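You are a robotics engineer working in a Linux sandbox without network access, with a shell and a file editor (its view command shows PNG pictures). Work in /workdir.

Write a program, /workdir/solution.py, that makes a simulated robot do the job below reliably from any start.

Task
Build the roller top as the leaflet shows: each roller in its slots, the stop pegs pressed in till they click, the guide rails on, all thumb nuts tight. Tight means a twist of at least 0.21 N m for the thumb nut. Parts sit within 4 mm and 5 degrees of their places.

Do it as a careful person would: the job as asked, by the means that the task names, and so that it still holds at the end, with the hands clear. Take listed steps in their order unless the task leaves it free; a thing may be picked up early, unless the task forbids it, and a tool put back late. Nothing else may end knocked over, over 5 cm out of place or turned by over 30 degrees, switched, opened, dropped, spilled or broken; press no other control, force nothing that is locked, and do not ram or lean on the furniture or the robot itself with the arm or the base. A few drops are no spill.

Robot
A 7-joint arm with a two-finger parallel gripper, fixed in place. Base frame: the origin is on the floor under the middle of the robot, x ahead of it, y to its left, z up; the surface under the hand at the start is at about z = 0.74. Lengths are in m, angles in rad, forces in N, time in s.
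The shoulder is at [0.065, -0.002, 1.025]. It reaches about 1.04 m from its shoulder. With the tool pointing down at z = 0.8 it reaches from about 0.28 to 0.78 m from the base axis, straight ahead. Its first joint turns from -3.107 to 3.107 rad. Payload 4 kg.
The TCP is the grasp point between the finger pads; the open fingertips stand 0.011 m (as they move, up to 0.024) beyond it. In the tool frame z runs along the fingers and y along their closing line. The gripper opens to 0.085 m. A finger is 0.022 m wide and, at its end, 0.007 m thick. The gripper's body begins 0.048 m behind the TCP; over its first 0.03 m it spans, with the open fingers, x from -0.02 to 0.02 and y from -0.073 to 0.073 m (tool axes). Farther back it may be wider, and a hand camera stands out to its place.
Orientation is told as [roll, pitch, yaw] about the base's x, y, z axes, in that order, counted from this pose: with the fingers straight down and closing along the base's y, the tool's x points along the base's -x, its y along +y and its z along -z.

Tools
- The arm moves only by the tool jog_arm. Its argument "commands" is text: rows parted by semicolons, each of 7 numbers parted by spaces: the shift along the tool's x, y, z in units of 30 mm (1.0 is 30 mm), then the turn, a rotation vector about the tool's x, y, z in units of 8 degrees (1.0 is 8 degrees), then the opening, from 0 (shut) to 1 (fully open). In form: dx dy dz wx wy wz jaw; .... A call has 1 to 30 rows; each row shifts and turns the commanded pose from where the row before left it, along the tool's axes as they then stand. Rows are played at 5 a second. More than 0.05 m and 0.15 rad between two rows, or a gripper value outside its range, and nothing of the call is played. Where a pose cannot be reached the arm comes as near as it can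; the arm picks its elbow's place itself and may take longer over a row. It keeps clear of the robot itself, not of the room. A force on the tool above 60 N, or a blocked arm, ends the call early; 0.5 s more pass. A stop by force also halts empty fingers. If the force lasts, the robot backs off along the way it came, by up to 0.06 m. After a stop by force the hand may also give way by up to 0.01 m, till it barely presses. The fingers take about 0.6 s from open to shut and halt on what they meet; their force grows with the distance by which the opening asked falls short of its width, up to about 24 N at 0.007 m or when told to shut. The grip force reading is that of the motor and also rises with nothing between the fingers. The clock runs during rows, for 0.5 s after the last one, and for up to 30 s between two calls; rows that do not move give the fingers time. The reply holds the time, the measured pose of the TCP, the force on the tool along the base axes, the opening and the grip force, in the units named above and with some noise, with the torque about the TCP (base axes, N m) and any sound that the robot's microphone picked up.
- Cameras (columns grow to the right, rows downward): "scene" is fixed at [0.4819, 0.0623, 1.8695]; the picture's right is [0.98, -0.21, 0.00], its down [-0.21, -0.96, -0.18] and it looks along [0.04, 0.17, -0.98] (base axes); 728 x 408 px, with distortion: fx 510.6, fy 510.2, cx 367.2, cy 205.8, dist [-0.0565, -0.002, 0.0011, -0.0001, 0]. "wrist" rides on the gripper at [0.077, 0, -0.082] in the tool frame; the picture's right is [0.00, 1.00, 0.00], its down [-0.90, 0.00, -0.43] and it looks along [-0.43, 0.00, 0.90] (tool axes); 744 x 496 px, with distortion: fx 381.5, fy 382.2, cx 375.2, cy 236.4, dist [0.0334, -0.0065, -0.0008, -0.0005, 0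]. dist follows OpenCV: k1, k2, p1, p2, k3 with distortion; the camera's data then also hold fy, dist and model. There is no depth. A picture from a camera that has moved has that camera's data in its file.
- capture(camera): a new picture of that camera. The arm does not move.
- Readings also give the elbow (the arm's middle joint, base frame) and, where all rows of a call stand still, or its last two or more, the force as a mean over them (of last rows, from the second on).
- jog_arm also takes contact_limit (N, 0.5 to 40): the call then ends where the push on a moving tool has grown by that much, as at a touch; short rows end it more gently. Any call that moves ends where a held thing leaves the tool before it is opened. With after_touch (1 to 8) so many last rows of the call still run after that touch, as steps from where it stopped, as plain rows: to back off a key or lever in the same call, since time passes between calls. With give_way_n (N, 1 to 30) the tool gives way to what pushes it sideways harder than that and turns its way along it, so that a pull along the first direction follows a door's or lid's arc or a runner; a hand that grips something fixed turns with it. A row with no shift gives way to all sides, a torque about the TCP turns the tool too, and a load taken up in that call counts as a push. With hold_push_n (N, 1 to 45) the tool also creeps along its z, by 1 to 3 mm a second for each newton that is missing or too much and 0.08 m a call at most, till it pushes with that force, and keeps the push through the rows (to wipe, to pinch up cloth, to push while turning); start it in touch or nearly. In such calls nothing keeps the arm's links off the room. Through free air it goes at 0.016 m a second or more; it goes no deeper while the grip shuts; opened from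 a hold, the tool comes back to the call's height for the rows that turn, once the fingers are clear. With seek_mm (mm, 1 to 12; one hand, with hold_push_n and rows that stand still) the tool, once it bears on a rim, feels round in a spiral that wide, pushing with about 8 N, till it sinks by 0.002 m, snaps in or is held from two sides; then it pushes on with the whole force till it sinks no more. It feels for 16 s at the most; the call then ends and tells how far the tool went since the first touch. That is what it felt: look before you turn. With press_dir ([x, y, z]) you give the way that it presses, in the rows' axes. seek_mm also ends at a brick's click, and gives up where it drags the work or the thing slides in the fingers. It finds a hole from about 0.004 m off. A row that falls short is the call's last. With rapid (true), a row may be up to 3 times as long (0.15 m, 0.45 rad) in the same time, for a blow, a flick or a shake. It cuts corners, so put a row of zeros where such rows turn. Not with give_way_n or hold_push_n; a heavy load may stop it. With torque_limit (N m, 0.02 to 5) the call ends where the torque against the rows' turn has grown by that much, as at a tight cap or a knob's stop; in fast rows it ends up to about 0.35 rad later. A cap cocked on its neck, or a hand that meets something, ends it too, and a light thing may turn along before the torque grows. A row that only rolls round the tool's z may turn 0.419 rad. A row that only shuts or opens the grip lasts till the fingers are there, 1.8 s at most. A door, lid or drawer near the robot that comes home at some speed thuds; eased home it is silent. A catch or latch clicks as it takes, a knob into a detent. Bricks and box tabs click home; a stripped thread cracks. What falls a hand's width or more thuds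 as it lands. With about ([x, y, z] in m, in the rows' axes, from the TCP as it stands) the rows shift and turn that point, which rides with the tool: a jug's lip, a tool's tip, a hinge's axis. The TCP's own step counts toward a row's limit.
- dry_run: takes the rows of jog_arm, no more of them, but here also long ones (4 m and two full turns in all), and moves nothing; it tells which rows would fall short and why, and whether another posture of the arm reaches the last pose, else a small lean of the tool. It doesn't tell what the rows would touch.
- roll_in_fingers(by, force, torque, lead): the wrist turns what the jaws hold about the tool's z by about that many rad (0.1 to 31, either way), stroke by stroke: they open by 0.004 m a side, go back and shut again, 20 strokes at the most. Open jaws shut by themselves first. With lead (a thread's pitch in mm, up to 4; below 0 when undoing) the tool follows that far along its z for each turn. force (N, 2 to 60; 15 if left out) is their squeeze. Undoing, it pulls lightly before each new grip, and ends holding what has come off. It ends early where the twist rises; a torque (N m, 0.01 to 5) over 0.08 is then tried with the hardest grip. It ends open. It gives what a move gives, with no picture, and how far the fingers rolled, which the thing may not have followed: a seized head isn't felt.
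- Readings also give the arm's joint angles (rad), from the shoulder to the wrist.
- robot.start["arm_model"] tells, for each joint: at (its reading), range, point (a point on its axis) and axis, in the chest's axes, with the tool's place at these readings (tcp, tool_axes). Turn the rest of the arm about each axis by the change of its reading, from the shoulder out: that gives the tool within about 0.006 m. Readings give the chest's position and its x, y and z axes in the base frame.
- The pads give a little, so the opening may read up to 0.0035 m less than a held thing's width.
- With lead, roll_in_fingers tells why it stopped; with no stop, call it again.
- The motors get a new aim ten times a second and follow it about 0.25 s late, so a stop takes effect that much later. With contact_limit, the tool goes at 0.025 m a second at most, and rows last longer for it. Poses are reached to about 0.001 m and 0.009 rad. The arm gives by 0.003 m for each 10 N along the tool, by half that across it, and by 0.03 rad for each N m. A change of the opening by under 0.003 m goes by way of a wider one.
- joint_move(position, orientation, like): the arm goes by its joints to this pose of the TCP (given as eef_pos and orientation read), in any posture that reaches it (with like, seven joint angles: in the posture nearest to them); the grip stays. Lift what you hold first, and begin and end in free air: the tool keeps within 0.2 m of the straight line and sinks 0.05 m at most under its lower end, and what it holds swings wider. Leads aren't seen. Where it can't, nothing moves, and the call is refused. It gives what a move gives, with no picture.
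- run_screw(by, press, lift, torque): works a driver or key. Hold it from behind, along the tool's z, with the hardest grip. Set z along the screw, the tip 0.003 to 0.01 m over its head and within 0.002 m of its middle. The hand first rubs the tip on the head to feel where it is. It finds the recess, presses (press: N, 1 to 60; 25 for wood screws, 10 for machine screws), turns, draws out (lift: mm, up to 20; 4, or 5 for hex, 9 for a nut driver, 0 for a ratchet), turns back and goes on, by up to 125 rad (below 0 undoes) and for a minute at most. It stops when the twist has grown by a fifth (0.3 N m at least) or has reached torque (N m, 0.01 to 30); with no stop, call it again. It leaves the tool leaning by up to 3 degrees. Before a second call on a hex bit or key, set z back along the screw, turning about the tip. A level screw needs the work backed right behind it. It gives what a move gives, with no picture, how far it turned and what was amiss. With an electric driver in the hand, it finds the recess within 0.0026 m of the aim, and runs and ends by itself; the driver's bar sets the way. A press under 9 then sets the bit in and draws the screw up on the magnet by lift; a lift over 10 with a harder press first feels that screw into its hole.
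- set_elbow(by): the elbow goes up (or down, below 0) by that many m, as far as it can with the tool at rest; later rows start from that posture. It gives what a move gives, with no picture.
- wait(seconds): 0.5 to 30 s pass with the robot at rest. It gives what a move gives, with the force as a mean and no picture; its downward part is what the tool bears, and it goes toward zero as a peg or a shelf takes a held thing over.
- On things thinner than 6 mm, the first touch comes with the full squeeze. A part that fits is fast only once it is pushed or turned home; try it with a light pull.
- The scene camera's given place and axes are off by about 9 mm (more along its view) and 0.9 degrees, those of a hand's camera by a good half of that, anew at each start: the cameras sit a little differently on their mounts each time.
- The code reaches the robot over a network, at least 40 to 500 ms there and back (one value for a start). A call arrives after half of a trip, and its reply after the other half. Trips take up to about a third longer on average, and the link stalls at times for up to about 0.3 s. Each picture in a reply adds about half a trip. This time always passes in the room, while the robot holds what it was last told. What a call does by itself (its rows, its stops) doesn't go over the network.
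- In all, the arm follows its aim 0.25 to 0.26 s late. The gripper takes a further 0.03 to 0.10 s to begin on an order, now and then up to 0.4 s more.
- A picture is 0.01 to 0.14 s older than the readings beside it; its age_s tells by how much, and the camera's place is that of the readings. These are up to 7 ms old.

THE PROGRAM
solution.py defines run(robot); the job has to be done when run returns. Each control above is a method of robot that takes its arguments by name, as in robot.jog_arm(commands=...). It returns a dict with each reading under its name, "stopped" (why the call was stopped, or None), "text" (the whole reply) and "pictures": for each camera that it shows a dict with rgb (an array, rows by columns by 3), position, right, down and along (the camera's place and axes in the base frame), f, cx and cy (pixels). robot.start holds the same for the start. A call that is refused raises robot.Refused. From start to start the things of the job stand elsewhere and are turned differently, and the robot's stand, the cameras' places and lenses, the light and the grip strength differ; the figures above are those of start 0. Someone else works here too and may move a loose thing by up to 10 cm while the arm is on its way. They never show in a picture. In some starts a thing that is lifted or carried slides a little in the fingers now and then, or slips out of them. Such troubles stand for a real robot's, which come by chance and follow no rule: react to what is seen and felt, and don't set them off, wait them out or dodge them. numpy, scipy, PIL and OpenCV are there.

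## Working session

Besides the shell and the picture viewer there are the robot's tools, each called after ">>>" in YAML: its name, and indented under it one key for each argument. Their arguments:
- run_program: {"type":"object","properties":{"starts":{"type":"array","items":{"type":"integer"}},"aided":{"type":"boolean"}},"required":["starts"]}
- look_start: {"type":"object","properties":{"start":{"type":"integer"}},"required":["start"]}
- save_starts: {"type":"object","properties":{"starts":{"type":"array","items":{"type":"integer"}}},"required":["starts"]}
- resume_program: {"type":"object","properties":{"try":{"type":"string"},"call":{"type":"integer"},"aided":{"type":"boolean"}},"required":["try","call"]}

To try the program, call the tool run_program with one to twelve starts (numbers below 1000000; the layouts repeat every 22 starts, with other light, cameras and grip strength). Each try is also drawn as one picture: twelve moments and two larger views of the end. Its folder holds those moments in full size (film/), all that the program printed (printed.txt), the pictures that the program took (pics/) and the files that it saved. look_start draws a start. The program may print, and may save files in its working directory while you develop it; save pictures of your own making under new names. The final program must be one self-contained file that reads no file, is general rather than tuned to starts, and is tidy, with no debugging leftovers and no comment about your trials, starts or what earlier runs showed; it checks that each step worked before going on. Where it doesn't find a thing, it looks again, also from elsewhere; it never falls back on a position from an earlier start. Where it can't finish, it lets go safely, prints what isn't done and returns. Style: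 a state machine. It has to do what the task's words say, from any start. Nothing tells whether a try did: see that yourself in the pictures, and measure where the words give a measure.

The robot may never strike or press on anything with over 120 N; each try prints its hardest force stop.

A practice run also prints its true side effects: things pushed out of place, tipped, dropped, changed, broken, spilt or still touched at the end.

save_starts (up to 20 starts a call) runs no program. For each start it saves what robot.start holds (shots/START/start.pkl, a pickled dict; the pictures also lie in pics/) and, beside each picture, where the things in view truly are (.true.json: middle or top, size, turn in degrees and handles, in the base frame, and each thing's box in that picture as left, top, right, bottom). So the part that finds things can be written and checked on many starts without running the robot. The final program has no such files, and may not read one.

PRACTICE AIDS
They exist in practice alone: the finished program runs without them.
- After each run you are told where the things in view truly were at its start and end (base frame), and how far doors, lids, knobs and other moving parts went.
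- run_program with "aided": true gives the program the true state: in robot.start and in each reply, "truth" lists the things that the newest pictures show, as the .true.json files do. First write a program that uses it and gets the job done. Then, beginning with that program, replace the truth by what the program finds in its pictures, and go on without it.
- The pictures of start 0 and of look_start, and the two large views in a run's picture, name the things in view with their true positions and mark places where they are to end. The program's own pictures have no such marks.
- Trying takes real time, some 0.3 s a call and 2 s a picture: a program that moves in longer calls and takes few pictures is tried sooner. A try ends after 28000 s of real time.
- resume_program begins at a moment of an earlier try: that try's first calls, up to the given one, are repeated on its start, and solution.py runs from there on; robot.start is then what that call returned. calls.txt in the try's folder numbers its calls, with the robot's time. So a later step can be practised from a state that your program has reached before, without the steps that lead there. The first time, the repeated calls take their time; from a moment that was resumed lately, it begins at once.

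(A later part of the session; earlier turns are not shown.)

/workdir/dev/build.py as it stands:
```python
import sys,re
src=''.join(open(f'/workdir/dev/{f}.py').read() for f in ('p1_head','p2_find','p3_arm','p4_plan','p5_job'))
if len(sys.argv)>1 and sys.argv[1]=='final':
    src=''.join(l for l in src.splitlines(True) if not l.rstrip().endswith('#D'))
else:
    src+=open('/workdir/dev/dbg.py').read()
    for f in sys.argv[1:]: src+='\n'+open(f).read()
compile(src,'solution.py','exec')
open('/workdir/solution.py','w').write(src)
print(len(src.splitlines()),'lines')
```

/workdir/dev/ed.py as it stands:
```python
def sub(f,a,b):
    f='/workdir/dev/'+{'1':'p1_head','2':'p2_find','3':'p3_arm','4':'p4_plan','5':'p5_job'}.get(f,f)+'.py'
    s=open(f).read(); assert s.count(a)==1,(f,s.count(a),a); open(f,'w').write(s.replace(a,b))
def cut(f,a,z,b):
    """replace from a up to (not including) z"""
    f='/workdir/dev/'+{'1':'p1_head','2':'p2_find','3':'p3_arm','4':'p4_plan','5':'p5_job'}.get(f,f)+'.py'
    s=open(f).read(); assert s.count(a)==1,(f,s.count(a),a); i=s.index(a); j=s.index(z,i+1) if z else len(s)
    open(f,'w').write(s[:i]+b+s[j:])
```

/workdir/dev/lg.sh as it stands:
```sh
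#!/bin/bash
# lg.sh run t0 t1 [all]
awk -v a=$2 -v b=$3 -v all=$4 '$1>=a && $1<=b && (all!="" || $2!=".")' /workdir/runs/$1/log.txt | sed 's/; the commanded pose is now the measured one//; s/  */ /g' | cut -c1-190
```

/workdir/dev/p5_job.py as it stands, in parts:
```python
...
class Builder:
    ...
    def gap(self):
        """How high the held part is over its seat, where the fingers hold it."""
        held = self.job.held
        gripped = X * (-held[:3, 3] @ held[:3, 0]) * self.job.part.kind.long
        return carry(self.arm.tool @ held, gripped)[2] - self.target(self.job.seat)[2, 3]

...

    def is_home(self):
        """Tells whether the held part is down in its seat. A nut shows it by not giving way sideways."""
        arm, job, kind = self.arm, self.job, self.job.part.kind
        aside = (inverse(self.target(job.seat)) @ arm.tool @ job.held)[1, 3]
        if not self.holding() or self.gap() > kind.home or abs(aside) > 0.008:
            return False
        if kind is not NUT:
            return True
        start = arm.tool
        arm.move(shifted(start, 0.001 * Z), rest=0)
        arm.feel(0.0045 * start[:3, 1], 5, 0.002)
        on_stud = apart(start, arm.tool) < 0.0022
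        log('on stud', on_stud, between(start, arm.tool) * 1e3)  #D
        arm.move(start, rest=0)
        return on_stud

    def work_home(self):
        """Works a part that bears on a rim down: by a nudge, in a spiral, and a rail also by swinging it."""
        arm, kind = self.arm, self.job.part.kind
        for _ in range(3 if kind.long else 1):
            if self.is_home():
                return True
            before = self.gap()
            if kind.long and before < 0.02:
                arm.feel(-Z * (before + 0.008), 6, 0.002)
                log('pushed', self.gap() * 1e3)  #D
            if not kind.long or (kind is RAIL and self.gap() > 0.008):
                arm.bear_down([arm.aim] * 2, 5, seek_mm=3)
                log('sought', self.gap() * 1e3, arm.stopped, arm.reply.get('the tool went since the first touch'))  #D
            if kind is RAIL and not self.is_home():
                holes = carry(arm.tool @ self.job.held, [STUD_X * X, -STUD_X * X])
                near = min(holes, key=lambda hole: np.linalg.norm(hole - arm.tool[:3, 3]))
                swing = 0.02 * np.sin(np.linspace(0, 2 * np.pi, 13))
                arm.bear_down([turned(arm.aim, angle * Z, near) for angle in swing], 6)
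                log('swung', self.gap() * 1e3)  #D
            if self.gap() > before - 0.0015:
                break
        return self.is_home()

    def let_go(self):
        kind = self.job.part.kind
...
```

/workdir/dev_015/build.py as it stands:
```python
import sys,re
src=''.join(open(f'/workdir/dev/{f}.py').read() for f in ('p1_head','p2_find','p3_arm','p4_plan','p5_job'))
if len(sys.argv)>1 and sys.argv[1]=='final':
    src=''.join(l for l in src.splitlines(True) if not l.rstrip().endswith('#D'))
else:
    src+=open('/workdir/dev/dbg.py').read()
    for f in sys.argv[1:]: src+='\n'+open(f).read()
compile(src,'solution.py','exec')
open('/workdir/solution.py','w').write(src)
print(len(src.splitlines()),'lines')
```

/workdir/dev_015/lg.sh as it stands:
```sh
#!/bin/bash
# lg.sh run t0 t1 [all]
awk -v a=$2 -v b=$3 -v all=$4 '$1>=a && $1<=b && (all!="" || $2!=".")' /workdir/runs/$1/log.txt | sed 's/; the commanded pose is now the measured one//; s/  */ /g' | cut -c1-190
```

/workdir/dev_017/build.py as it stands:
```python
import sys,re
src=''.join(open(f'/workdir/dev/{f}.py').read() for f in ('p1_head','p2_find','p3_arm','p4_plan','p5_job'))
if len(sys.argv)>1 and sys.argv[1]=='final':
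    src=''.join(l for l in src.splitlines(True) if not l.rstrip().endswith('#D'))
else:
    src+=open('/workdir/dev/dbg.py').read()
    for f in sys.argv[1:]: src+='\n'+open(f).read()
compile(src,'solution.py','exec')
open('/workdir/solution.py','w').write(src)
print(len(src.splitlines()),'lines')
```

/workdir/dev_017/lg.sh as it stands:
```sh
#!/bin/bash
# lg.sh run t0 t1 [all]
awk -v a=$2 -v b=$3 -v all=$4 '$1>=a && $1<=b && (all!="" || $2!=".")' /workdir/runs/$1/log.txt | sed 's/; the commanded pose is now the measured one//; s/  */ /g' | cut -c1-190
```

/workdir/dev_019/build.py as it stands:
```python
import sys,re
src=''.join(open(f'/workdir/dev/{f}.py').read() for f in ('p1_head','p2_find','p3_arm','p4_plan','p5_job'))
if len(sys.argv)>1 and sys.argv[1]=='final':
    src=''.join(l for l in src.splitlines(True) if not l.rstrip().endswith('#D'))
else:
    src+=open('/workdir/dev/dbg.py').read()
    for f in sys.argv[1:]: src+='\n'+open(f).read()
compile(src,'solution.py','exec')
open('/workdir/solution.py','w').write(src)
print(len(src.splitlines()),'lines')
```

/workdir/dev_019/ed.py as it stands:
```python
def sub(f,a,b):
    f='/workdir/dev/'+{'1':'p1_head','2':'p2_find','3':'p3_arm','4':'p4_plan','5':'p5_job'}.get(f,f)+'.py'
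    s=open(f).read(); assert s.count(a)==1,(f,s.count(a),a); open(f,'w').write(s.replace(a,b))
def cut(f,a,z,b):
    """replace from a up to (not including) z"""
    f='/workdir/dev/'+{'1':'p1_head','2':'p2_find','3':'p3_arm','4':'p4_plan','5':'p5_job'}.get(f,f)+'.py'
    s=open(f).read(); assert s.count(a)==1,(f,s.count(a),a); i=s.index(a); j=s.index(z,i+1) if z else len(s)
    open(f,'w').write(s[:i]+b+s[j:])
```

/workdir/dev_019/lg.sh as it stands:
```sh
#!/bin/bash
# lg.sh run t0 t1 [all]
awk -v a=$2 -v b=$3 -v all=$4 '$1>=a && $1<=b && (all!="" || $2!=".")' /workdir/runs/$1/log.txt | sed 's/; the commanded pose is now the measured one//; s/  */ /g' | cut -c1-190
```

```bash
cd /workdir && cat > dev/gaps.py <<'E'
import glob,re,sys,collections
import numpy as np
out=collections.defaultdict(list)
for f in sorted(sum((glob.glob(f'/workdir/runs/{g}/log.txt') for g in sys.argv[1:]),[])):
    kind=None;seq=[]
    for l in open(f):
        m=re.match(r'\s*[\d.]+ == (\w+) \(?(\w+ \w+)?',l)
        if m:
            if kind and seq: out[kind].append((seq,m.group(1),f.split('/')[-2]))
            kind=m.group(2) if m.group(1)=='PLACE' else None; seq=[]
        w=l.split()
        if kind and len(w)>2 and w[1] in('gap','pushed','sought','swung'): seq.append((w[1],float(w[3] if w[1]=='gap' else w[2])))
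for k,v in out.items():
    ok=np.array([s[-1][1] for s,n,f in v if n!='RECOVER'])
    print(k,len(v),'final gap pct',np.percentile(ok,[0,2,10,50,90,98,100]).round(1),'multi',sum(len(s)>1 for s,n,f in v))
    for s,n,f in v:
        if n=='RECOVER' or (k=='guide rail' and len(s)>1): print('   ',f,n,' '.join('%s %.1f'%x for x in s))
E
python3 dev/gaps.py '01[6-9]*' '02*'
```

```text
brake roller 117 final gap pct [-1.2 -1.  -0.7  0.1  0.8  1.9  2.7] multi 3
    017_start140 RECOVER gap 7.8
plain roller 290 final gap pct [-1.6 -1.2 -0.8  0.1  1.1  1.9  2.8] multi 9
    017_start138 RECOVER gap 4.9
    017_start141 RECOVER gap 13.7
    017_start143 RECOVER gap 17.9
    022_start197 RECOVER gap 17.7 pushed 9.0 pushed 9.4
stop peg 87 final gap pct [ 5.5  6.7  7.2  8.6 12.3 12.7 13.4] multi 1
guide rail 87 final gap pct [-1.7 -1.5 -1.  -0.3  0.7  1.2  1.4] multi 64
    017_start133 CHOOSE gap 13.6 sought -0.3
    017_start134 CHOOSE gap 14.2 sought 0.1
    017_start135 CHOOSE gap 12.9 sought -0.8
    017_start135 INSPECT gap 17.8 sought -0.7
    017_start136 INSPECT gap 13.6 sought -0.4
    017_start137 CHOOSE gap 14.1 sought 0.1
    017_start138 CHOOSE gap 26.6 sought -0.1
    017_start139 CHOOSE gap 13.8 sought -0.9
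    017_start140 CHOOSE gap 13.1 sought -0.8
    017_start141 INSPECT gap 4.5 swung -0.3
    017_start142 CHOOSE gap 13.4 sought -1.4
    017_start142 INSPECT gap 4.7 swung -0.3
    017_start143 CHOOSE gap 14.1 sought -0.8
    017_start143 INSPECT gap 5.2 swung 0.1
    019_start162 CHOOSE gap 14.6 sought 0.7
    019_start162 INSPECT gap 14.4 sought -0.1
    019_start163 INSPECT gap 14.1 sought -0.4
    019_start168 CHOOSE gap 12.6 sought -1.7
    019_start168 INSPECT gap 6.5 swung -0.5
    019_start171 RECOVER gap 12.8 sought -0.9 swung -1.0 swung -1.1
    019_start171 RECOVER gap 15.6 sought 15.4 swung 15.4
    019_start171 RECOVER gap 15.4 sought 15.2 swung 15.2
    019_start171 RECOVER gap 26.8 sought 15.6 swung 15.6 sought 15.3 swung 15.5
    019_start172 CHOOSE gap 13.6 sought -0.5
    020_start180 CHOOSE gap 12.5 pushed 1.2
    020_start180 INSPECT gap 13.5 pushed 4.9 swung -0.4
    020_start182 CHOOSE gap 12.7 pushed 8.4 sought -1.2
    020_start182 INSPECT gap 16.5 pushed 16.6 sought -0.7
    020_start183 CHOOSE gap 9.9 pushed -0.4
    020_start183 INSPECT gap 17.0 pushed 14.3 sought 0.1
    020_start184 RECOVER gap 13.1 pushed 12.9 sought 12.9 swung 12.8
    020_start184 CHOOSE gap 13.4 pushed 13.3 sought -0.4
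    020_start184 INSPECT gap 26.5 sought -1.0
    020_start185 CHOOSE gap 13.1 pushed -0.5
    020_start185 INSPECT gap 3.8 pushed 0.6
    021_start186 INSPECT gap 13.6 pushed 13.6 sought -0.4
    021_start188 CHOOSE gap 3.7 pushed -1.7
    021_start188 INSPECT gap 4.2 pushed 4.2 swung -0.4
    021_start190 CHOOSE gap 15.5 pushed 15.0 sought 1.4
    021_start190 INSPECT gap 10.4 pushed -0.0
    021_start191 CHOOSE gap 13.4 pushed 0.4
    021_start191 INSPECT gap 14.5 pushed 1.1
    021_start192 CHOOSE gap 4.9 pushed 4.9 swung 0.4
    021_start192 INSPECT gap 14.3 pushed 12.7 sought -0.3
    021_start193 CHOOSE gap 13.7 pushed 12.0 sought 0.9
    021_start193 INSPECT gap 13.4 pushed 0.2
    022_start194 CHOOSE gap 10.2 pushed 5.8 swung -0.0
    022_start195 INSPECT gap 10.6 pushed 5.7 swung 0.3
    022_start196 INSPECT gap 14.8 pushed 6.5 swung 1.0
    022_start198 CHOOSE gap 25.7 sought 0.0
    022_start198 INSPECT gap 11.5 pushed 0.2
    022_start199 CHOOSE gap 12.5 pushed -1.1
    024_start307 INSPECT gap 13.2 pushed 13.2 sought -0.9
    024_start308 CHOOSE gap 12.1 pushed -1.3
    024_start308 INSPECT gap 13.1 pushed 12.3 sought -0.9
    024_start309 INSPECT gap 4.2 pushed -0.6
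    026_start188 CHOOSE gap 13.0 pushed 13.0 sought -0.9
    026_start188 INSPECT gap 13.3 pushed 13.3 sought -0.4
    026_start190 CHOOSE gap 15.3 pushed 15.3 sought 1.1
    026_start190 INSPECT gap 11.1 pushed 0.8
    027_start188 CHOOSE gap 13.4 pushed 12.9 sought -1.3
    027_start188 INSPECT gap 12.5 pushed -0.5
    027_start309 CHOOSE gap 6.2 pushed 0.7
    027_start309 INSPECT gap 14.3 pushed 14.3 sought 0.3
thumb nut 142 final gap pct [3.4 3.7 4.6 5.7 7.1 7.7 8. ] multi 57
    021_start191 RECOVER gap 11.2 sought 6.3
```

```bash
cd /workdir && python3 - <<'E'
import sys; sys.path.insert(0,'dev')
from ed import *
sub('5',"    def is_home(self):\n","    def is_home(self, slack=0.0):\n")
sub('5',"self.gap() > kind.home or abs(aside)","self.gap() > kind.home + slack or abs(aside)")
sub('5',"""                break
        return self.is_home()
""","""                break
        return self.is_home(slack=kind.entry / 6 if kind.long else 0.0)     # it may have slid in the fingers
""")
E
python3 dev/build.py; rm -f runs/00*/v*.pkl runs/01[0-5]*/v*.pkl runs/02[567]*/v*.pkl; du -sh runs
```

```text
1909 lines
2.7G	runs
```

>>> run_program:
  starts: [312,313,314,315,316,317,318,319,320,321]
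  aided: true

```text
start 312: the program ran to its end; ended at 1087 s after 434 calls; force stops 0; side effects: none; picture: runs/028_start312/film.png
truly, at the start (base frame, m): roller frame middle [0.531, 0.355, 0.77], turned -54.0 degrees; plain roller middle [0.265, 0.681, 0.76], turned -56.0 degrees; plain roller middle [0.332, 0.582, 0.76], turned -56.0 degrees; plain roller middle [0.706, 0.172, 0.76], turned -65.0 degrees; brake roller middle [0.366, 0.532, 0.76], turned -56.0 degrees; plain roller middle [0.757, 0.064, 0.76], turned -65.0 degrees; plain roller middle [0.299, 0.632, 0.76], turned -56.0 degrees; brake roller middle [0.732, 0.118, 0.76], turned -65.0 degrees; guide rail middle [0.344, 0.216, 0.748], turned -49.0 degrees; guide rail middle [0.361, 0.265, 0.748], turned -45.0 degrees; thumb nut middle [0.133, 0.557, 0.748], turned -82.0 degrees; thumb nut middle [0.188, 0.727, 0.748], turned -100.0 degrees; thumb nut middle [0.276, 0.411, 0.748], turned 164.0 degrees; thumb nut middle [0.097, 0.483, 0.748], turned -77.0 degrees; stop peg middle [0.493, 0.01, 0.765], turned 174.0 degrees; stop peg middle [0.83, -0.029, 0.765], turned -121.0 degrees
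truly, at the end (base frame, m): roller frame middle [0.531, 0.355, 0.77], turned -54.0 degrees; plain roller middle [0.441, 0.476, 0.764], turned -54.0 degrees; plain roller middle [0.493, 0.405, 0.764], turned -54.0 degrees; plain roller middle [0.547, 0.334, 0.764], turned -53.0 degrees; brake roller middle [0.599, 0.263, 0.764], turned -54.0 degrees; plain roller middle [0.573, 0.298, 0.764], turned -54.0 degrees; plain roller middle [0.467, 0.441, 0.764], turned -54.0 degrees; brake roller middle [0.52, 0.368, 0.764], turned -54.0 degrees; guide rail middle [0.471, 0.312, 0.782], turned -54.0 degrees; guide rail middle [0.589, 0.399, 0.782], turned -54.0 degrees; thumb nut middle [0.665, 0.295, 0.798], turned 125.0 degrees; thumb nut middle [0.513, 0.501, 0.798], turned -95.0 degrees; thumb nut middle [0.548, 0.209, 0.798], turned 99.0 degrees; thumb nut middle [0.396, 0.415, 0.798], turned -141.0 degrees; stop peg middle [0.602, 0.211, 0.777], turned -164.0 degrees; stop peg middle [0.647, 0.244, 0.777], turned -100.0 degrees
ALIGN: the arm was stopped: stopped in row 16: the held thing left the tool; the commanded pose is now the measured one
The roller top is built.

start 313: the program ran to its end; ended at 956 s after 407 calls; force stops 0; side effects: none; picture: runs/028_start313/film.png
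truly, at the start (base frame, m): roller frame middle [0.565, 0.25, 0.77], turned -49.0 degrees; plain roller middle [0.223, 0.508, 0.76], turned -31.0 degrees; plain roller middle [0.326, 0.446, 0.76], turned -31.0 degrees; plain roller middle [0.79, 0.087, 0.76], turned -66.0 degrees; brake roller middle [0.378, 0.415, 0.76], turned -31.0 degrees; plain roller middle [0.838, -0.023, 0.76], turned -66.0 degrees; plain roller middle [0.275, 0.477, 0.76], turned -31.0 degrees; brake roller middle [0.814, 0.032, 0.76], turned -66.0 degrees; guide rail middle [0.402, 0.076, 0.748], turned -45.0 degrees; guide rail middle [0.402, 0.118, 0.748], turned -45.0 degrees; thumb nut middle [0.341, 0.276, 0.748], turned -3.0 degrees; thumb nut middle [0.056, 0.471, 0.748], turned 100.0 degrees; thumb nut middle [0.365, 0.054, 0.748], turned -137.0 degrees; thumb nut middle [0.415, 0.204, 0.748], turned -78.0 degrees; stop peg middle [0.779, -0.16, 0.765], turned -168.0 degrees; stop peg middle [0.658, -0.197, 0.765], turned 118.0 degrees
truly, at the end (base frame, m): roller frame middle [0.565, 0.25, 0.77], turned -49.0 degrees; plain roller middle [0.466, 0.363, 0.764], turned -49.0 degrees; plain roller middle [0.582, 0.23, 0.764], turned -49.0 degrees; plain roller middle [0.495, 0.33, 0.764], turned -49.0 degrees; brake roller middle [0.639, 0.163, 0.764], turned -49.0 degrees; plain roller middle [0.612, 0.197, 0.764], turned -49.0 degrees; plain roller middle [0.524, 0.296, 0.764], turned -49.0 degrees; brake roller middle [0.553, 0.265, 0.764], turned -49.0 degrees; guide rail middle [0.51, 0.202, 0.782], turned -49.0 degrees; guide rail middle [0.62, 0.297, 0.782], turned -49.0 degrees; thumb nut middle [0.594, 0.105, 0.798], turned -69.0 degrees; thumb nut middle [0.703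, 0.2, 0.798], turned -10.0 degrees; thumb nut middle [0.426, 0.299, 0.798], turned -159.0 degrees; thumb nut middle [0.536, 0.394, 0.798], turned -72.0 degrees; stop peg middle [0.689, 0.149, 0.777], turned -141.0 degrees; stop peg middle [0.647, 0.112, 0.777], turned 144.0 degrees
The roller top is built.

start 314: the program ran to its end; ended at 971 s after 420 calls; force stops 0; side effects: none; picture: runs/028_start314/film.png
truly, at the start (base frame, m): roller frame middle [0.58, 0.315, 0.77], turned -38.0 degrees; plain roller middle [0.267, 0.584, 0.76], turned -32.0 degrees; plain roller middle [0.369, 0.52, 0.76], turned -32.0 degrees; plain roller middle [0.736, 0.118, 0.76], turned -34.0 degrees; brake roller middle [0.42, 0.488, 0.76], turned -32.0 degrees; plain roller middle [0.836, 0.051, 0.76], turned -34.0 degrees; plain roller middle [0.318, 0.552, 0.76], turned -32.0 degrees; brake roller middle [0.786, 0.085, 0.76], turned -34.0 degrees; guide rail middle [0.482, 0.037, 0.748], turned -45.0 degrees; guide rail middle [0.465, 0.202, 0.748], turned -42.0 degrees; thumb nut middle [0.202, 0.469, 0.748], turned -21.0 degrees; thumb nut middle [0.209, 0.683, 0.748], turned -138.0 degrees; thumb nut middle [0.092, 0.497, 0.748], turned 155.0 degrees; thumb nut middle [0.352, 0.236, 0.748], turned -137.0 degrees; stop peg middle [0.667, 0.012, 0.765], turned 98.0 degrees; stop peg middle [0.515, 0.078, 0.765], turned 178.0 degrees
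truly, at the end (base frame, m): roller frame middle [0.58, 0.315, 0.77], turned -38.0 degrees; plain roller middle [0.461, 0.406, 0.764], turned -38.0 degrees; plain roller middle [0.531, 0.353, 0.764], turned -38.0 degrees; plain roller middle [0.496, 0.379, 0.764], turned -38.0 degrees; brake roller middle [0.669, 0.244, 0.764], turned -38.0 degrees; plain roller middle [0.636, 0.272, 0.764], turned -38.0 degrees; plain roller middle [0.601, 0.299, 0.764], turned -38.0 degrees; brake roller middle [0.566, 0.326, 0.764], turned -38.0 degrees; guide rail middle [0.534, 0.257, 0.782], turned -38.0 degrees; guide rail middle [0.624, 0.372, 0.782], turned -38.0 degrees; thumb nut middle [0.434, 0.337, 0.798], turned -100.0 degrees; thumb nut middle [0.636, 0.179, 0.798], turned 129.0 degrees; thumb nut middle [0.524, 0.451, 0.798], turned 57.0 degrees; thumb nut middle [0.725, 0.293, 0.798], turned -173.0 degrees; stop peg middle [0.721, 0.239, 0.777], turned 120.0 degrees; stop peg middle [0.687, 0.195, 0.777], turned -175.0 degrees
The roller top is built.

start 315: the program ran to its end; ended at 1101 s after 432 calls; force stops 0; side effects: none; picture: runs/028_start315/film.png
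truly, at the start (base frame, m): roller frame middle [0.481, 0.283, 0.77], turned -47.0 degrees; plain roller middle [0.194, 0.627, 0.76], turned -60.0 degrees; plain roller middle [0.254, 0.523, 0.76], turned -60.0 degrees; plain roller middle [0.67, 0.152, 0.76], turned -46.0 degrees; brake roller middle [0.284, 0.471, 0.76], turned -60.0 degrees; plain roller middle [0.754, 0.066, 0.76], turned -46.0 degrees; plain roller middle [0.224, 0.575, 0.76], turned -60.0 degrees; brake roller middle [0.712, 0.109, 0.76], turned -46.0 degrees; guide rail middle [0.332, 0.166, 0.748], turned 132.0 degrees; guide rail middle [0.37, 0.19, 0.748], turned -45.0 degrees; thumb nut middle [0.074, 0.486, 0.748], turned -78.0 degrees; thumb nut middle [0.193, 0.373, 0.748], turned 87.0 degrees; thumb nut middle [0.112, 0.431, 0.748], turned 47.0 degrees; thumb nut middle [0.197, 0.225, 0.748], turned -26.0 degrees; stop peg middle [0.698, -0.101, 0.765], turned -20.0 degrees; stop peg middle [0.62, 0.043, 0.765], turned 45.0 degrees
truly, at the end (base frame, m): roller frame middle [0.479, 0.282, 0.77], turned -46.0 degrees; plain roller middle [0.375, 0.389, 0.764], turned -46.0 degrees; plain roller middle [0.497, 0.262, 0.764], turned -46.0 degrees; plain roller middle [0.527, 0.231, 0.764], turned -46.0 degrees; brake roller middle [0.558, 0.2, 0.764], turned -46.0 degrees; plain roller middle [0.405, 0.358, 0.764], turned -46.0 degrees; plain roller middle [0.435, 0.326, 0.764], turned -46.0 degrees; brake roller middle [0.466, 0.294, 0.764], turned -46.0 degrees; guide rail middle [0.427, 0.231, 0.782], turned 134.0 degrees; guide rail middle [0.532, 0.333, 0.782], turned -46.0 degrees; thumb nut middle [0.62, 0.24, 0.798], turned -178.0 degrees; thumb nut middle [0.516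, 0.14, 0.798], turned -15.0 degrees; thumb nut middle [0.443, 0.425, 0.798], turned -26.0 degrees; thumb nut middle [0.339, 0.325, 0.798], turned -56.0 degrees; stop peg middle [0.609, 0.187, 0.777], turned 8.0 degrees; stop peg middle [0.568, 0.149, 0.777], turned 59.0 degrees
PICK: the fingers did not close on the thumb nut
The roller top is built.

start 316: the program ran to its end; ended at 1087 s after 458 calls; force stops 0; side effects: none; picture: runs/028_start316/film.png
truly, at the start (base frame, m): roller frame middle [0.543, 0.362, 0.77], turned -36.0 degrees; plain roller middle [0.233, 0.69, 0.76], turned -45.0 degrees; plain roller middle [0.318, 0.606, 0.76], turned -45.0 degrees; plain roller middle [0.771, 0.197, 0.76], turned -13.0 degrees; brake roller middle [0.361, 0.563, 0.76], turned -45.0 degrees; plain roller middle [0.888, 0.17, 0.76], turned -13.0 degrees; plain roller middle [0.276, 0.648, 0.76], turned -45.0 degrees; brake roller middle [0.83, 0.184, 0.76], turned -13.0 degrees; guide rail middle [0.411, 0.202, 0.748], turned -44.0 degrees; guide rail middle [0.449, 0.266, 0.748], turned -46.0 degrees; thumb nut middle [0.095, 0.53, 0.748], turned 159.0 degrees; thumb nut middle [0.024, 0.574, 0.748], turned -47.0 degrees; thumb nut middle [0.134, 0.615, 0.748], turned -126.0 degrees; thumb nut middle [0.143, 0.492, 0.748], turned 49.0 degrees; stop peg middle [0.723, -0.015, 0.765], turned -135.0 degrees; stop peg middle [0.764, 0.056, 0.765], turned -150.0 degrees
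truly, at the end (base frame, m): roller frame middle [0.543, 0.362, 0.77], turned -36.0 degrees; plain roller middle [0.422, 0.452, 0.764], turned -36.0 degrees; plain roller middle [0.493, 0.399, 0.764], turned -36.0 degrees; plain roller middle [0.458, 0.427, 0.764], turned -36.0 degrees; brake roller middle [0.634, 0.294, 0.764], turned -36.0 degrees; plain roller middle [0.601, 0.321, 0.764], turned -36.0 degrees; plain roller middle [0.564, 0.347, 0.764], turned -36.0 degrees; brake roller middle [0.529, 0.374, 0.764], turned -36.0 degrees; guide rail middle [0.586, 0.421, 0.782], turned -36.0 degrees; guide rail middle [0.501, 0.304, 0.782], turned -36.0 degrees; thumb nut middle [0.397, 0.38, 0.798], turned 79.0 degrees; thumb nut middle [0.603, 0.228, 0.798], turned -171.0 degrees; thumb nut middle [0.483, 0.497, 0.798], turned -171.0 degrees; thumb nut middle [0.689, 0.344, 0.798], turned -33.0 degrees; stop peg middle [0.653, 0.246, 0.777], turned -111.0 degrees; stop peg middle [0.687, 0.291, 0.777], turned -127.0 degrees
ALIGN: the arm was stopped: stopped in row 14: the held thing left the tool; the commanded pose is now the measured one
ALIGN: the arm was stopped: stopped in row 12: the held thing left the tool; the commanded pose is now the measured one
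The roller top is built.

start 317: the program ran to its end; ended at 1123 s after 430 calls; force stops 0; side effects: none; picture: runs/028_start317/film.png
truly, at the start (base frame, m): roller frame middle [0.549, 0.379, 0.77], turned -43.0 degrees; plain roller middle [0.263, 0.717, 0.76], turned -50.0 degrees; plain roller middle [0.34, 0.626, 0.76], turned -50.0 degrees; plain roller middle [0.743, 0.225, 0.76], turned -42.0 degrees; brake roller middle [0.379, 0.58, 0.76], turned -50.0 degrees; plain roller middle [0.832, 0.145, 0.76], turned -42.0 degrees; plain roller middle [0.302, 0.671, 0.76], turned -50.0 degrees; brake roller middle [0.787, 0.185, 0.76], turned -42.0 degrees; guide rail middle [0.448, 0.15, 0.748], turned 139.0 degrees; guide rail middle [0.41, 0.303, 0.748], turned -52.0 degrees; thumb nut middle [0.04, 0.597, 0.748], turned 117.0 degrees; thumb nut middle [0.257, 0.446, 0.748], turned -123.0 degrees; thumb nut middle [0.217, 0.374, 0.748], turned 114.0 degrees; thumb nut middle [0.165, 0.503, 0.748], turned 20.0 degrees; stop peg middle [0.553, 0.146, 0.765], turned -118.0 degrees; stop peg middle [0.691, 0.08, 0.765], turned -153.0 degrees
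truly, at the end (base frame, m): roller frame middle [0.549, 0.379, 0.77], turned -42.0 degrees; plain roller middle [0.47, 0.451, 0.764], turned -42.0 degrees; plain roller middle [0.568, 0.361, 0.764], turned -43.0 degrees; plain roller middle [0.6, 0.331, 0.764], turned -42.0 degrees; brake roller middle [0.634, 0.302, 0.764], turned -42.0 degrees; plain roller middle [0.438, 0.481, 0.764], turned -42.0 degrees; plain roller middle [0.503, 0.421, 0.764], turned -42.0 degrees; brake roller middle [0.534, 0.39, 0.764], turned -42.0 degrees; guide rail middle [0.5, 0.325, 0.782], turned 137.0 degrees; guide rail middle [0.597, 0.433, 0.782], turned -42.0 degrees; thumb nut middle [0.503, 0.519, 0.798], turned 26.0 degrees; thumb nut middle [0.405, 0.412, 0.798], turned 143.0 degrees; thumb nut middle [0.692, 0.346, 0.798], turned 36.0 degrees; thumb nut middle [0.594, 0.239, 0.798], turned -89.0 degrees; stop peg middle [0.646, 0.252, 0.777], turned -115.0 degrees; stop peg middle [0.684, 0.293, 0.777], turned -135.0 degrees
The roller top is built.

start 318: the program ran to its end; ended at 961 s after 427 calls; force stops 0; side effects: none; picture: runs/028_start318/film.png
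truly, at the start (base frame, m): roller frame middle [0.522, 0.41, 0.77], turned -36.0 degrees; plain roller middle [0.238, 0.736, 0.76], turned -38.0 degrees; plain roller middle [0.333, 0.663, 0.76], turned -38.0 degrees; plain roller middle [0.734, 0.228, 0.76], turned -43.0 degrees; brake roller middle [0.38, 0.626, 0.76], turned -38.0 degrees; plain roller middle [0.823, 0.147, 0.76], turned -43.0 degrees; plain roller middle [0.286, 0.7, 0.76], turned -38.0 degrees; brake roller middle [0.778, 0.188, 0.76], turned -43.0 degrees; guide rail middle [0.372, 0.258, 0.748], turned -44.0 degrees; guide rail middle [0.406, 0.305, 0.748], turned -44.0 degrees; thumb nut middle [0.22, 0.544, 0.748], turned -12.0 degrees; thumb nut middle [0.097, 0.532, 0.748], turned -145.0 degrees; thumb nut middle [0.088, 0.597, 0.748], turned 5.0 degrees; thumb nut middle [0.212, 0.473, 0.748], turned 0.0 degrees; stop peg middle [0.73, 0.034, 0.765], turned -30.0 degrees; stop peg middle [0.509, 0.083, 0.765], turned 44.0 degrees
truly, at the end (base frame, m): roller frame middle [0.521, 0.409, 0.77], turned -35.0 degrees; plain roller middle [0.398, 0.496, 0.764], turned -35.0 degrees; plain roller middle [0.471, 0.445, 0.764], turned -35.0 degrees; plain roller middle [0.541, 0.393, 0.764], turned -35.0 degrees; brake roller middle [0.614, 0.342, 0.764], turned -35.0 degrees; plain roller middle [0.433, 0.47, 0.764], turned -35.0 degrees; plain roller middle [0.579, 0.369, 0.764], turned -35.0 degrees; brake roller middle [0.506, 0.42, 0.764], turned -35.0 degrees; guide rail middle [0.562, 0.468, 0.782], turned -35.0 degrees; guide rail middle [0.478, 0.35, 0.782], turned -35.0 degrees; thumb nut middle [0.583, 0.276, 0.798], turned -89.0 degrees; thumb nut middle [0.374, 0.424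, 0.798], turned 154.0 degrees; thumb nut middle [0.458, 0.542, 0.798], turned -56.0 degrees; thumb nut middle [0.667, 0.394, 0.798], turned -60.0 degrees; stop peg middle [0.666, 0.341, 0.777], turned -5.0 degrees; stop peg middle [0.634, 0.295, 0.777], turned 53.0 degrees
The roller top is built.

start 319: the program ran to its end; ended at 981 s after 435 calls; force stops 0; side effects: none; picture: runs/028_start319/film.png
truly, at the start (base frame, m): roller frame middle [0.562, 0.231, 0.77], turned -53.0 degrees; plain roller middle [0.252, 0.54, 0.76], turned -45.0 degrees; plain roller middle [0.337, 0.456, 0.76], turned -45.0 degrees; plain roller middle [0.767, 0.049, 0.76], turned -29.0 degrees; brake roller middle [0.379, 0.413, 0.76], turned -45.0 degrees; plain roller middle [0.871, -0.01, 0.76], turned -29.0 degrees; plain roller middle [0.294, 0.498, 0.76], turned -45.0 degrees; brake roller middle [0.819, 0.02, 0.76], turned -29.0 degrees; guide rail middle [0.412, 0.077, 0.748], turned -44.0 degrees; guide rail middle [0.435, 0.132, 0.748], turned -41.0 degrees; thumb nut middle [0.25, 0.363, 0.748], turned 74.0 degrees; thumb nut middle [0.121, 0.451, 0.748], turned 173.0 degrees; thumb nut middle [0.231, 0.229, 0.748], turned 47.0 degrees; thumb nut middle [0.294, 0.282, 0.748], turned 159.0 degrees; stop peg middle [0.577, -0.034, 0.765], turned 132.0 degrees; stop peg middle [0.738, -0.136, 0.765], turned 135.0 degrees
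truly, at the end (base frame, m): roller frame middle [0.562, 0.231, 0.77], turned -53.0 degrees; plain roller middle [0.471, 0.35, 0.764], turned -53.0 degrees; plain roller middle [0.577, 0.21, 0.764], turned -53.0 degrees; plain roller middle [0.498, 0.316, 0.764], turned -53.0 degrees; brake roller middle [0.631, 0.14, 0.764], turned -53.0 degrees; plain roller middle [0.604, 0.175, 0.764], turned -53.0 degrees; plain roller middle [0.525, 0.28, 0.764], turned -53.0 degrees; brake roller middle [0.552, 0.247, 0.764], turned -53.0 degrees; guide rail middle [0.505, 0.187, 0.782], turned -53.0 degrees; guide rail middle [0.62, 0.275, 0.782], turned -53.0 degrees; thumb nut middle [0.542, 0.377, 0.798], turned 11.0 degrees; thumb nut middle [0.697, 0.173, 0.798], turned 64.0 degrees; thumb nut middle [0.427, 0.289, 0.798], turned -1.0 degrees; thumb nut middle [0.581, 0.085, 0.798], turned 84.0 degrees; stop peg middle [0.635, 0.088, 0.777], turned 139.0 degrees; stop peg middle [0.679, 0.122, 0.777], turned 158.0 degrees
The roller top is built.

start 320: the program ran to its end; ended at 937 s after 408 calls; force stops 0; side effects: none; picture: runs/028_start320/film.png
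truly, at the start (base frame, m): roller frame middle [0.503, 0.388, 0.77], turned -38.0 degrees; plain roller middle [0.213, 0.714, 0.76], turned -28.0 degrees; plain roller middle [0.318, 0.657, 0.76], turned -28.0 degrees; plain roller middle [0.668, 0.21, 0.76], turned -33.0 degrees; brake roller middle [0.371, 0.628, 0.76], turned -28.0 degrees; plain roller middle [0.768, 0.144, 0.76], turned -33.0 degrees; plain roller middle [0.266, 0.686, 0.76], turned -28.0 degrees; brake roller middle [0.718, 0.177, 0.76], turned -33.0 degrees; guide rail middle [0.331, 0.281, 0.748], turned 130.0 degrees; guide rail middle [0.365, 0.32, 0.748], turned -45.0 degrees; thumb nut middle [0.145, 0.572, 0.748], turned 61.0 degrees; thumb nut middle [0.238, 0.493, 0.748], turned 15.0 degrees; thumb nut middle [0.112, 0.531, 0.748], turned 5.0 degrees; thumb nut middle [0.156, 0.446, 0.748], turned 100.0 degrees; stop peg middle [0.527, 0.073, 0.765], turned 2.0 degrees; stop peg middle [0.493, 0.159, 0.765], turned -91.0 degrees
truly, at the end (base frame, m): roller frame middle [0.503, 0.388, 0.77], turned -38.0 degrees; plain roller middle [0.384, 0.48, 0.764], turned -38.0 degrees; plain roller middle [0.453, 0.425, 0.764], turned -38.0 degrees; plain roller middle [0.523, 0.372, 0.764], turned -37.0 degrees; brake roller middle [0.488, 0.398, 0.764], turned -38.0 degrees; plain roller middle [0.559, 0.346, 0.764], turned -37.0 degrees; plain roller middle [0.418, 0.453, 0.764], turned -38.0 degrees; brake roller middle [0.593, 0.317, 0.764], turned -38.0 degrees; guide rail middle [0.458, 0.331, 0.782], turned 142.0 degrees; guide rail middle [0.546, 0.445, 0.782], turned -38.0 degrees; thumb nut middle [0.648, 0.367, 0.798], turned -16.0 degrees; thumb nut middle [0.559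, 0.252, 0.798], turned -63.0 degrees; thumb nut middle [0.446, 0.524, 0.798], turned -43.0 degrees; thumb nut middle [0.357, 0.409, 0.798], turned 51.0 degrees; stop peg middle [0.645, 0.313, 0.777], turned 25.0 degrees; stop peg middle [0.61, 0.269, 0.777], turned -84.0 degrees
The roller top is built.

start 321: the program ran to its end; ended at 1068 s after 427 calls; force stops 0; side effects: none; picture: runs/028_start321/film.png
truly, at the start (base frame, m): roller frame middle [0.572, 0.401, 0.77], turned -43.0 degrees; plain roller middle [0.272, 0.673, 0.76], turned -47.0 degrees; plain roller middle [0.353, 0.584, 0.76], turned -47.0 degrees; plain roller middle [0.746, 0.226, 0.76], turned -54.0 degrees; brake roller middle [0.394, 0.54, 0.76], turned -47.0 degrees; plain roller middle [0.817, 0.13, 0.76], turned -54.0 degrees; plain roller middle [0.313, 0.629, 0.76], turned -47.0 degrees; brake roller middle [0.782, 0.178, 0.76], turned -54.0 degrees; guide rail middle [0.464, 0.261, 0.748], turned 135.0 degrees; guide rail middle [0.494, 0.312, 0.748], turned -43.0 degrees; thumb nut middle [0.319, 0.804, 0.748], turned -116.0 degrees; thumb nut middle [0.275, 0.756, 0.748], turned 69.0 degrees; thumb nut middle [0.124, 0.561, 0.748], turned -46.0 degrees; thumb nut middle [0.224, 0.449, 0.748], turned 151.0 degrees; stop peg middle [0.534, 0.123, 0.765], turned -21.0 degrees; stop peg middle [0.604, 0.055, 0.765], turned 136.0 degrees
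truly, at the end (base frame, m): roller frame middle [0.572, 0.401, 0.77], turned -43.0 degrees; plain roller middle [0.463, 0.504, 0.764], turned -43.0 degrees; plain roller middle [0.591, 0.383, 0.764], turned -43.0 degrees; plain roller middle [0.623, 0.353, 0.764], turned -43.0 degrees; brake roller middle [0.654, 0.322, 0.764], turned -43.0 degrees; plain roller middle [0.495, 0.474, 0.764], turned -43.0 degrees; plain roller middle [0.528, 0.445, 0.764], turned -43.0 degrees; brake roller middle [0.559, 0.414, 0.764], turned -43.0 degrees; guide rail middle [0.622, 0.455, 0.782], turned 137.0 degrees; guide rail middle [0.522, 0.348, 0.782], turned -43.0 degrees; thumb nut middle [0.715, 0.366, 0.798], turned 99.0 degrees; thumb nut middle [0.529, 0.542, 0.798], turned 14.0 degrees; thumb nut middle [0.615, 0.261, 0.798], turned -146.0 degrees; thumb nut middle [0.429, 0.436, 0.798], turned 96.0 degrees; stop peg middle [0.706, 0.313, 0.777], turned -4.0 degrees; stop peg middle [0.668, 0.272, 0.777], turned 153.0 degrees
PICK: the thumb nut is not where it was
The roller top is built.
```

```bash
cd /workdir; for f in runs/01[6-9]*/log.txt runs/02*/log.txt; do grep -A40 "TROUBLE.*\(left the tool\|did not come up\)" $f | grep -m2 " stray \[\|== RECOVER" | sed 's/^ *[0-9.]* //; s/== RECOVER//' | tr '\n' ' ' | awk -v f=$f 'NF{print substr(f,6,12),$0}'; done | cut -c1-170; t=$(grep "did not close" runs/028_start315/log.txt | awk '{print int($1)}'); dev/lg.sh 028_start315 $((t-9)) $((t+16)) all | grep -v "foot\|picture" | cut -c1-150
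```

```text
017_start137  (guide rail the right wall) 
020_start181  (stop peg the right hole) stray [0.6521 -0.0297 0.7641] 0 1.00 (true-est [-0.1 -0.3 0.9] 132.00 0) 
021_start190  (stop peg the right hole) stray [0.5023 0.0487 0.7522] 1 -1.374e-09 (true-est [-0.3 -0.7 -2.20] 40.00 90) 
021_start192  (thumb nut the front left stud) stray [0.4157 0.3608 0.7525] 1 8.403e-11 (true-est [3.30 0.2 0.5] -91.00 85) 
022_start220  (guide rail the left wall) stray [0.5478 0.1696 0.7476] 0 1 (true-est [0.2 -0.6 0.4] -44.00 0) 
024_start307  (guide rail the right wall) stray [0.4943 0.263 0.7462] 0 1 (true-est [-0.3 -1.00 1.80] -46.00 0) 
028_start312  (thumb nut the front left stud) stray [0.3317 0.5388 0.7534] 0 1.00 (true-est [0.3 0.2 0.6] -95.00 0) 
028_start316  (thumb nut the rear left stud) stray [0.3037 0.5901 0.7534] 0 1.00 (true-est [0.3 -0.1 0.6] -136.00 0) 
 911.4 . [0.1891 0.2394 0.8467] e [0.7 -0.6 -1.60 -7.60 1.20 3.20] F [-0.1 -0 -0.1] T [0.01 -0.02 -0.01] o 0.0461 0.1 
 911.4 part 0.8235 56 [-1.28 2.65 -0.2478 0 0 0] (true-est [0.2 -0.8 -2.20] -26.00 0)
 914.0 . [0.1926 0.2347 0.8016] e [0.8 0.3 0.6 1.40 -0.3 2.40] F [-0.5 0.1 -0.3] T [0.02 0.03 -0.01] o 0.0461 0.1 
 914.0 part 0.8235 56 [-0.616 0.017 -0.3516 0 0 -0] (true-est [0.8 -0.8 -1.90] -26.00 0)
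 915.9 . [0.1917 0.2353 0.8008] e [0.5 0.9 0.1 1.40 -0.3 2.40] F [-1.00 0.2 -0.3] T [0 -0.03 0.01] o 0.0461 0.1 
 918.2 . {'contact_limit': 6} [0.1937 0.2294 0.7691] e [-0.7 0.5 -0.2 -1.20 -0.4 -7.40] F [-0.6 0.1 0.5] T [0.03 -0.03 0] o 0.0461 0.1 
 919.7 . [0.1937 0.2294 0.7693] e [-0.7 0.5 -0 -0.2 -2.10 -7.00] F [-0.1 -0 -0.3] T [0.01 -0.01 -0.01] o 0.0001 25.10 
 919.7 TROUBLE the fingers did not close on the thumb nut
 919.7 == RECOVER (thumb nut the rear right stud)
 921.1 . [0.1937 0.2294 0.7693] e [0 0 0 0 0 0] F [-0 -0.1 -0] T [0.02 0.03 0.02] o 0.0359 0.1 
 922.6 . [0.1916 0.2357 0.8035] e [1.40 0.3 -0.1 1.70 1.00 0] F [0.9 0.4 -0.3] T [0.01 0.01 -0.02] o 0.0359 0 
 922.6 == SEARCH None
 922.6 elbow (0.2591 0.1426 1.37) (0.653 0.628 -0.794 2.28 0.869 0.775 -0.037)
 922.6 -> (0.1935 0.159 1.40) (0.897 0.522 -0.44 2.29 0.639 0.625 0.22)
 928.4 . [0.2192 0.3565 0.9539] e [-1.30 -0.3 0.9 3.80 -3.30 2.20] F [-0.1 0.1 0.3] T [-0.02 0.04 -0.04] o 0.085 0 
 933.1 . [0.2719 0.3533 0.9526] e [-1.80 -0.9 -0.4 -2.70 -0.7 -0.5] F [0 -0 0.2] T [0 0.01 0.03] o 0.085 0.1 
```

```bash
cd /workdir && t=$(grep "did not come up" runs/024_start307/log.txt | awk '{print int($1)}'); dev/lg.sh 024_start307 $((t-4)) $((t+2)) all | grep -v "foot\|picture" | cut -c1-210; cat dev/cases.py; cat dev/t21.py; for f in runs/0{18,19,21,22}*/log.txt; do grep "DROPPED thumb" $f | sed 's/[][]//g' | awk -v f=$f '($9^2<0.19^2 && $10^2<0.095^2){print substr(f,6,12),$1,$9,$10}'; done
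```

```text
 371.6 . {'contact_limit': 6} [0.5336 0.2224 0.7683] e [0.5 -0.3 0.2 0.4 3.20 2.60] F [-0.5 -0.1 -0.1] T [-0.01 0.01 0] o 0.0344 0 
 372.8 . [0.5335 0.2223 0.7681] e [0.4 -0.4 0 1.80 1.70 2.60] F [-0 0.3 -0] T [0.06 0.08 -0.01] o 0.0159 20.90 
 374.8 . {'contact_limit': 8} [0.5334 0.2224 0.7939] e [0.3 -0.3 -9.20 1.10 1.00 2.60] F [-0.3 -0.2 0.7] T [0 0 -0.04] o 0 15.20 stopped in row 8: the held thing left the tool
 374.8 TROUBLE the guide rail did not come up with the hand
 374.8 == RECOVER (guide rail the right wall)
 375.8 . [0.5335 0.2224 0.794] e [0.1 0 0.1 0 0 0] F [0.2 0 0] T [0 0.02 0] o 0.0237 0 
exec(open('/workdir/dev/drops.py').read())
def case(run,kind,ns,point):
    vs=[lv(run,n) for n in ns]; frame=vs[1][1]['frame']; ts=[]
    for _,q in vs:
        for t in q['truth']:
            if t['name']==kind.name and all(np.linalg.norm(np.array(t['centre'])-u['centre'])>0.01 for u in ts): ts.append(t)
    allt=[t for _,q in vs for t in q['truth'] if t['name'] in K]
    seated=[k for k,s in enumerate(make_seats()) if any(t['name']==s.kind.name and np.linalg.norm(t['centre']-(frame@s.local)[:3,3])<0.004 for t in allt)]
    S=make_seats()
    ts=[t for t in ts if not any(S[k].kind is kind and np.linalg.norm(t['centre']-(frame@S[k].local)[:3,3])<0.004 for k in seated)]
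    before=[t for n in range(max(ns[0]-12,1),ns[0]-1) for t in lv(run,n)[1]['truth'] or [] if t['name']==kind.name]
    new=[t for t in ts if all(np.linalg.norm(np.array(t['centre'])-u['centre'])>0.004 for u in before)] or ts
    if not new: return None
    t=min(new if len(ns)==3 else ts,key=lambda t:np.linalg.norm(t['centre'][:2]-point[:2]))
    return dict(run=run,kind=kind.name,ns=ns,point=point,frame=frame,true=t,others=[u for u in ts if u is not t],seated=seated)
C=[]
for d in drops('01[89]*'):
    C.append(case(d['run'],d['kind'],d['n'][:3],d['point']))
for r in runs(sys.argv[1]):
    L=open(rd(r)+'/log.txt').read()
    for m in re.finditer(r'== SEARCH.*?(?=\n *\S+ == )',L,re.S):
        s=m.group(0); ns=list(map(int,re.findall(r'picture (\d+)',s))); k=re.search(r'stray\? (\w+ \w+)',s)
        if not k: continue
        for part in (ns[:3],ns)[:1+(len(ns)==6)]:
            v,_=lv(r,part[-2]); a=v.camera[:3,2]; point=v.eye+a*(0.76-v.eye[2])/a[2]
            c=case(r,K[k.group(1)],part,point)
            if c and not any(o and o['run']==r and len(o['ns'])==len(part) and np.linalg.norm(np.array(o['true']['centre'])-c['true']['centre'])<0.002 for o in C): C.append(c)
C=[c for c in C if c]; pickle.dump(C,open('/workdir/dev/cases.pkl','wb')); print(len(C))
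exec(open('/workdir/dev/tl.py').read())
C=pickle.load(open('/workdir/dev/cases.pkl','rb')); S=make_seats()
sel=sys.argv[1]
idx=[i for i,c in enumerate(C) if sel in c['kind']] if not sel[0].isdigit() else list(map(int,sel.split(',')))
if 'v' in sys.argv[2:]:
    def log(*a): print('    ',*a)
if '0' in sys.argv[2:]: idx=idx[0::2]
if '1' in sys.argv[2:]: idx=idx[1::2]
ims=[]
for i in idx:
    c=C[i]; kind=K[c['kind']]; views=[lv(c['run'],n)[0] for n in c['ns']]; frame=c['frame']; t=c['true']; seated=[S[k] for k in c['seated']]
    known=[kind.solid(pose(u['centre'],turn(Z*np.radians(u['yaw']+90*(kind in ROLLERS))))) for u in c['others']]+[kind.solid(frame@s.local) for s in seated if s.kind is kind]
    solids=frame_solids(frame)+[s.kind.solid(frame@s.local) for s in seated]
    six=len(views)==6
    t0=time.time(); part=find_stray(views,kind,np.array(t['centre']) if six else c['point'],0.03 if six else 0.17,frame,solids,known)
    s='%3d %s %s n%d off %3.0f z %.3f tilt %3s'%(i,c['run'][2:3]+c['run'][-3:],kind.name,len(views),1e3*np.linalg.norm((t['centre']-c['point'])[:2]),t['centre'][2]-.74,t.get('tilt'))
    if part is None: print(s,'NONE BAD',round(time.time()-t0,1))
    else:
        e=(part.place[:3,3]-t['centre'])*1e3; tilt=np.degrees(np.arccos(np.clip(part.place[2,2],-1,1)))
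        bad=np.linalg.norm(e[:2])>2.3 or abs(e[2])>3.5 or (not kind.long and abs(tilt-t['tilt'])>20)
        print(s,'| err',e.round(1),'tilt %.0f'%tilt,'q',part.quarters,'%.1fs'%(time.time()-t0),'BAD'*bool(bad))
    if 'p' in sys.argv[2:]:
      place=pose(t['centre']) if part is None else part.place
      for v in views[-3:]:
        h=int(36+14*(kind is not NUT)+350*kind.half[0]*(2 if kind.long else 0))+15*six
        im=draw(v,kind,place,solids,zoom=3,half=h)
        if im.shape[0]!=im.shape[1] or not im.size: im=np.zeros((200,200,3),np.uint8)
        im=cv2.resize(im,(200,200),interpolation=cv2.INTER_AREA); cv2.putText(im,str(i),(2,12),0,.45,(255,0,255),1); ims.append(im)
    sys.stdout.flush()
if ims: mont(ims,'/workdir/dev/v/a.png',9,1)
018_start158 444.0 -0.1015 0.0754
019_start162 396.2 -0.1664 0.0732
019_start162 426.6 -0.1247 -0.0097
019_start162 458.2 -0.1686 -0.0743
019_start163 436.0 0.0267 -0.0604
019_start163 466.4 -0.1156 -0.0776
019_start163 501.7 -0.1342 -0.0629
019_start164 395.2 0.0265 -0.0523
019_start164 455.4 0.0022 0.0218
019_start165 561.9 -0.1783 -0.007
019_start166 372.0 -0.0081 0.0512
019_start166 430.5 -0.0472 -0.0592
019_start172 427.6 -0.0982 -0.0504
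019_start172 459.6 -0.1892 -0.0201
019_start172 493.9 -0.1659 -0.0734
021_start188 1067.0 -0.1545 -0.0496
022_start195 1222.3 0.0861 -0.0708
022_start196 982.9 -0.0866 0.0724
022_start198 912.4 -0.168 0.0713
022_start198 1271.2 -0.0011 0.0346
022_start199 1166.4 0.0262 -0.0738
022_start220 1354.2 0.0034 0.0361
```

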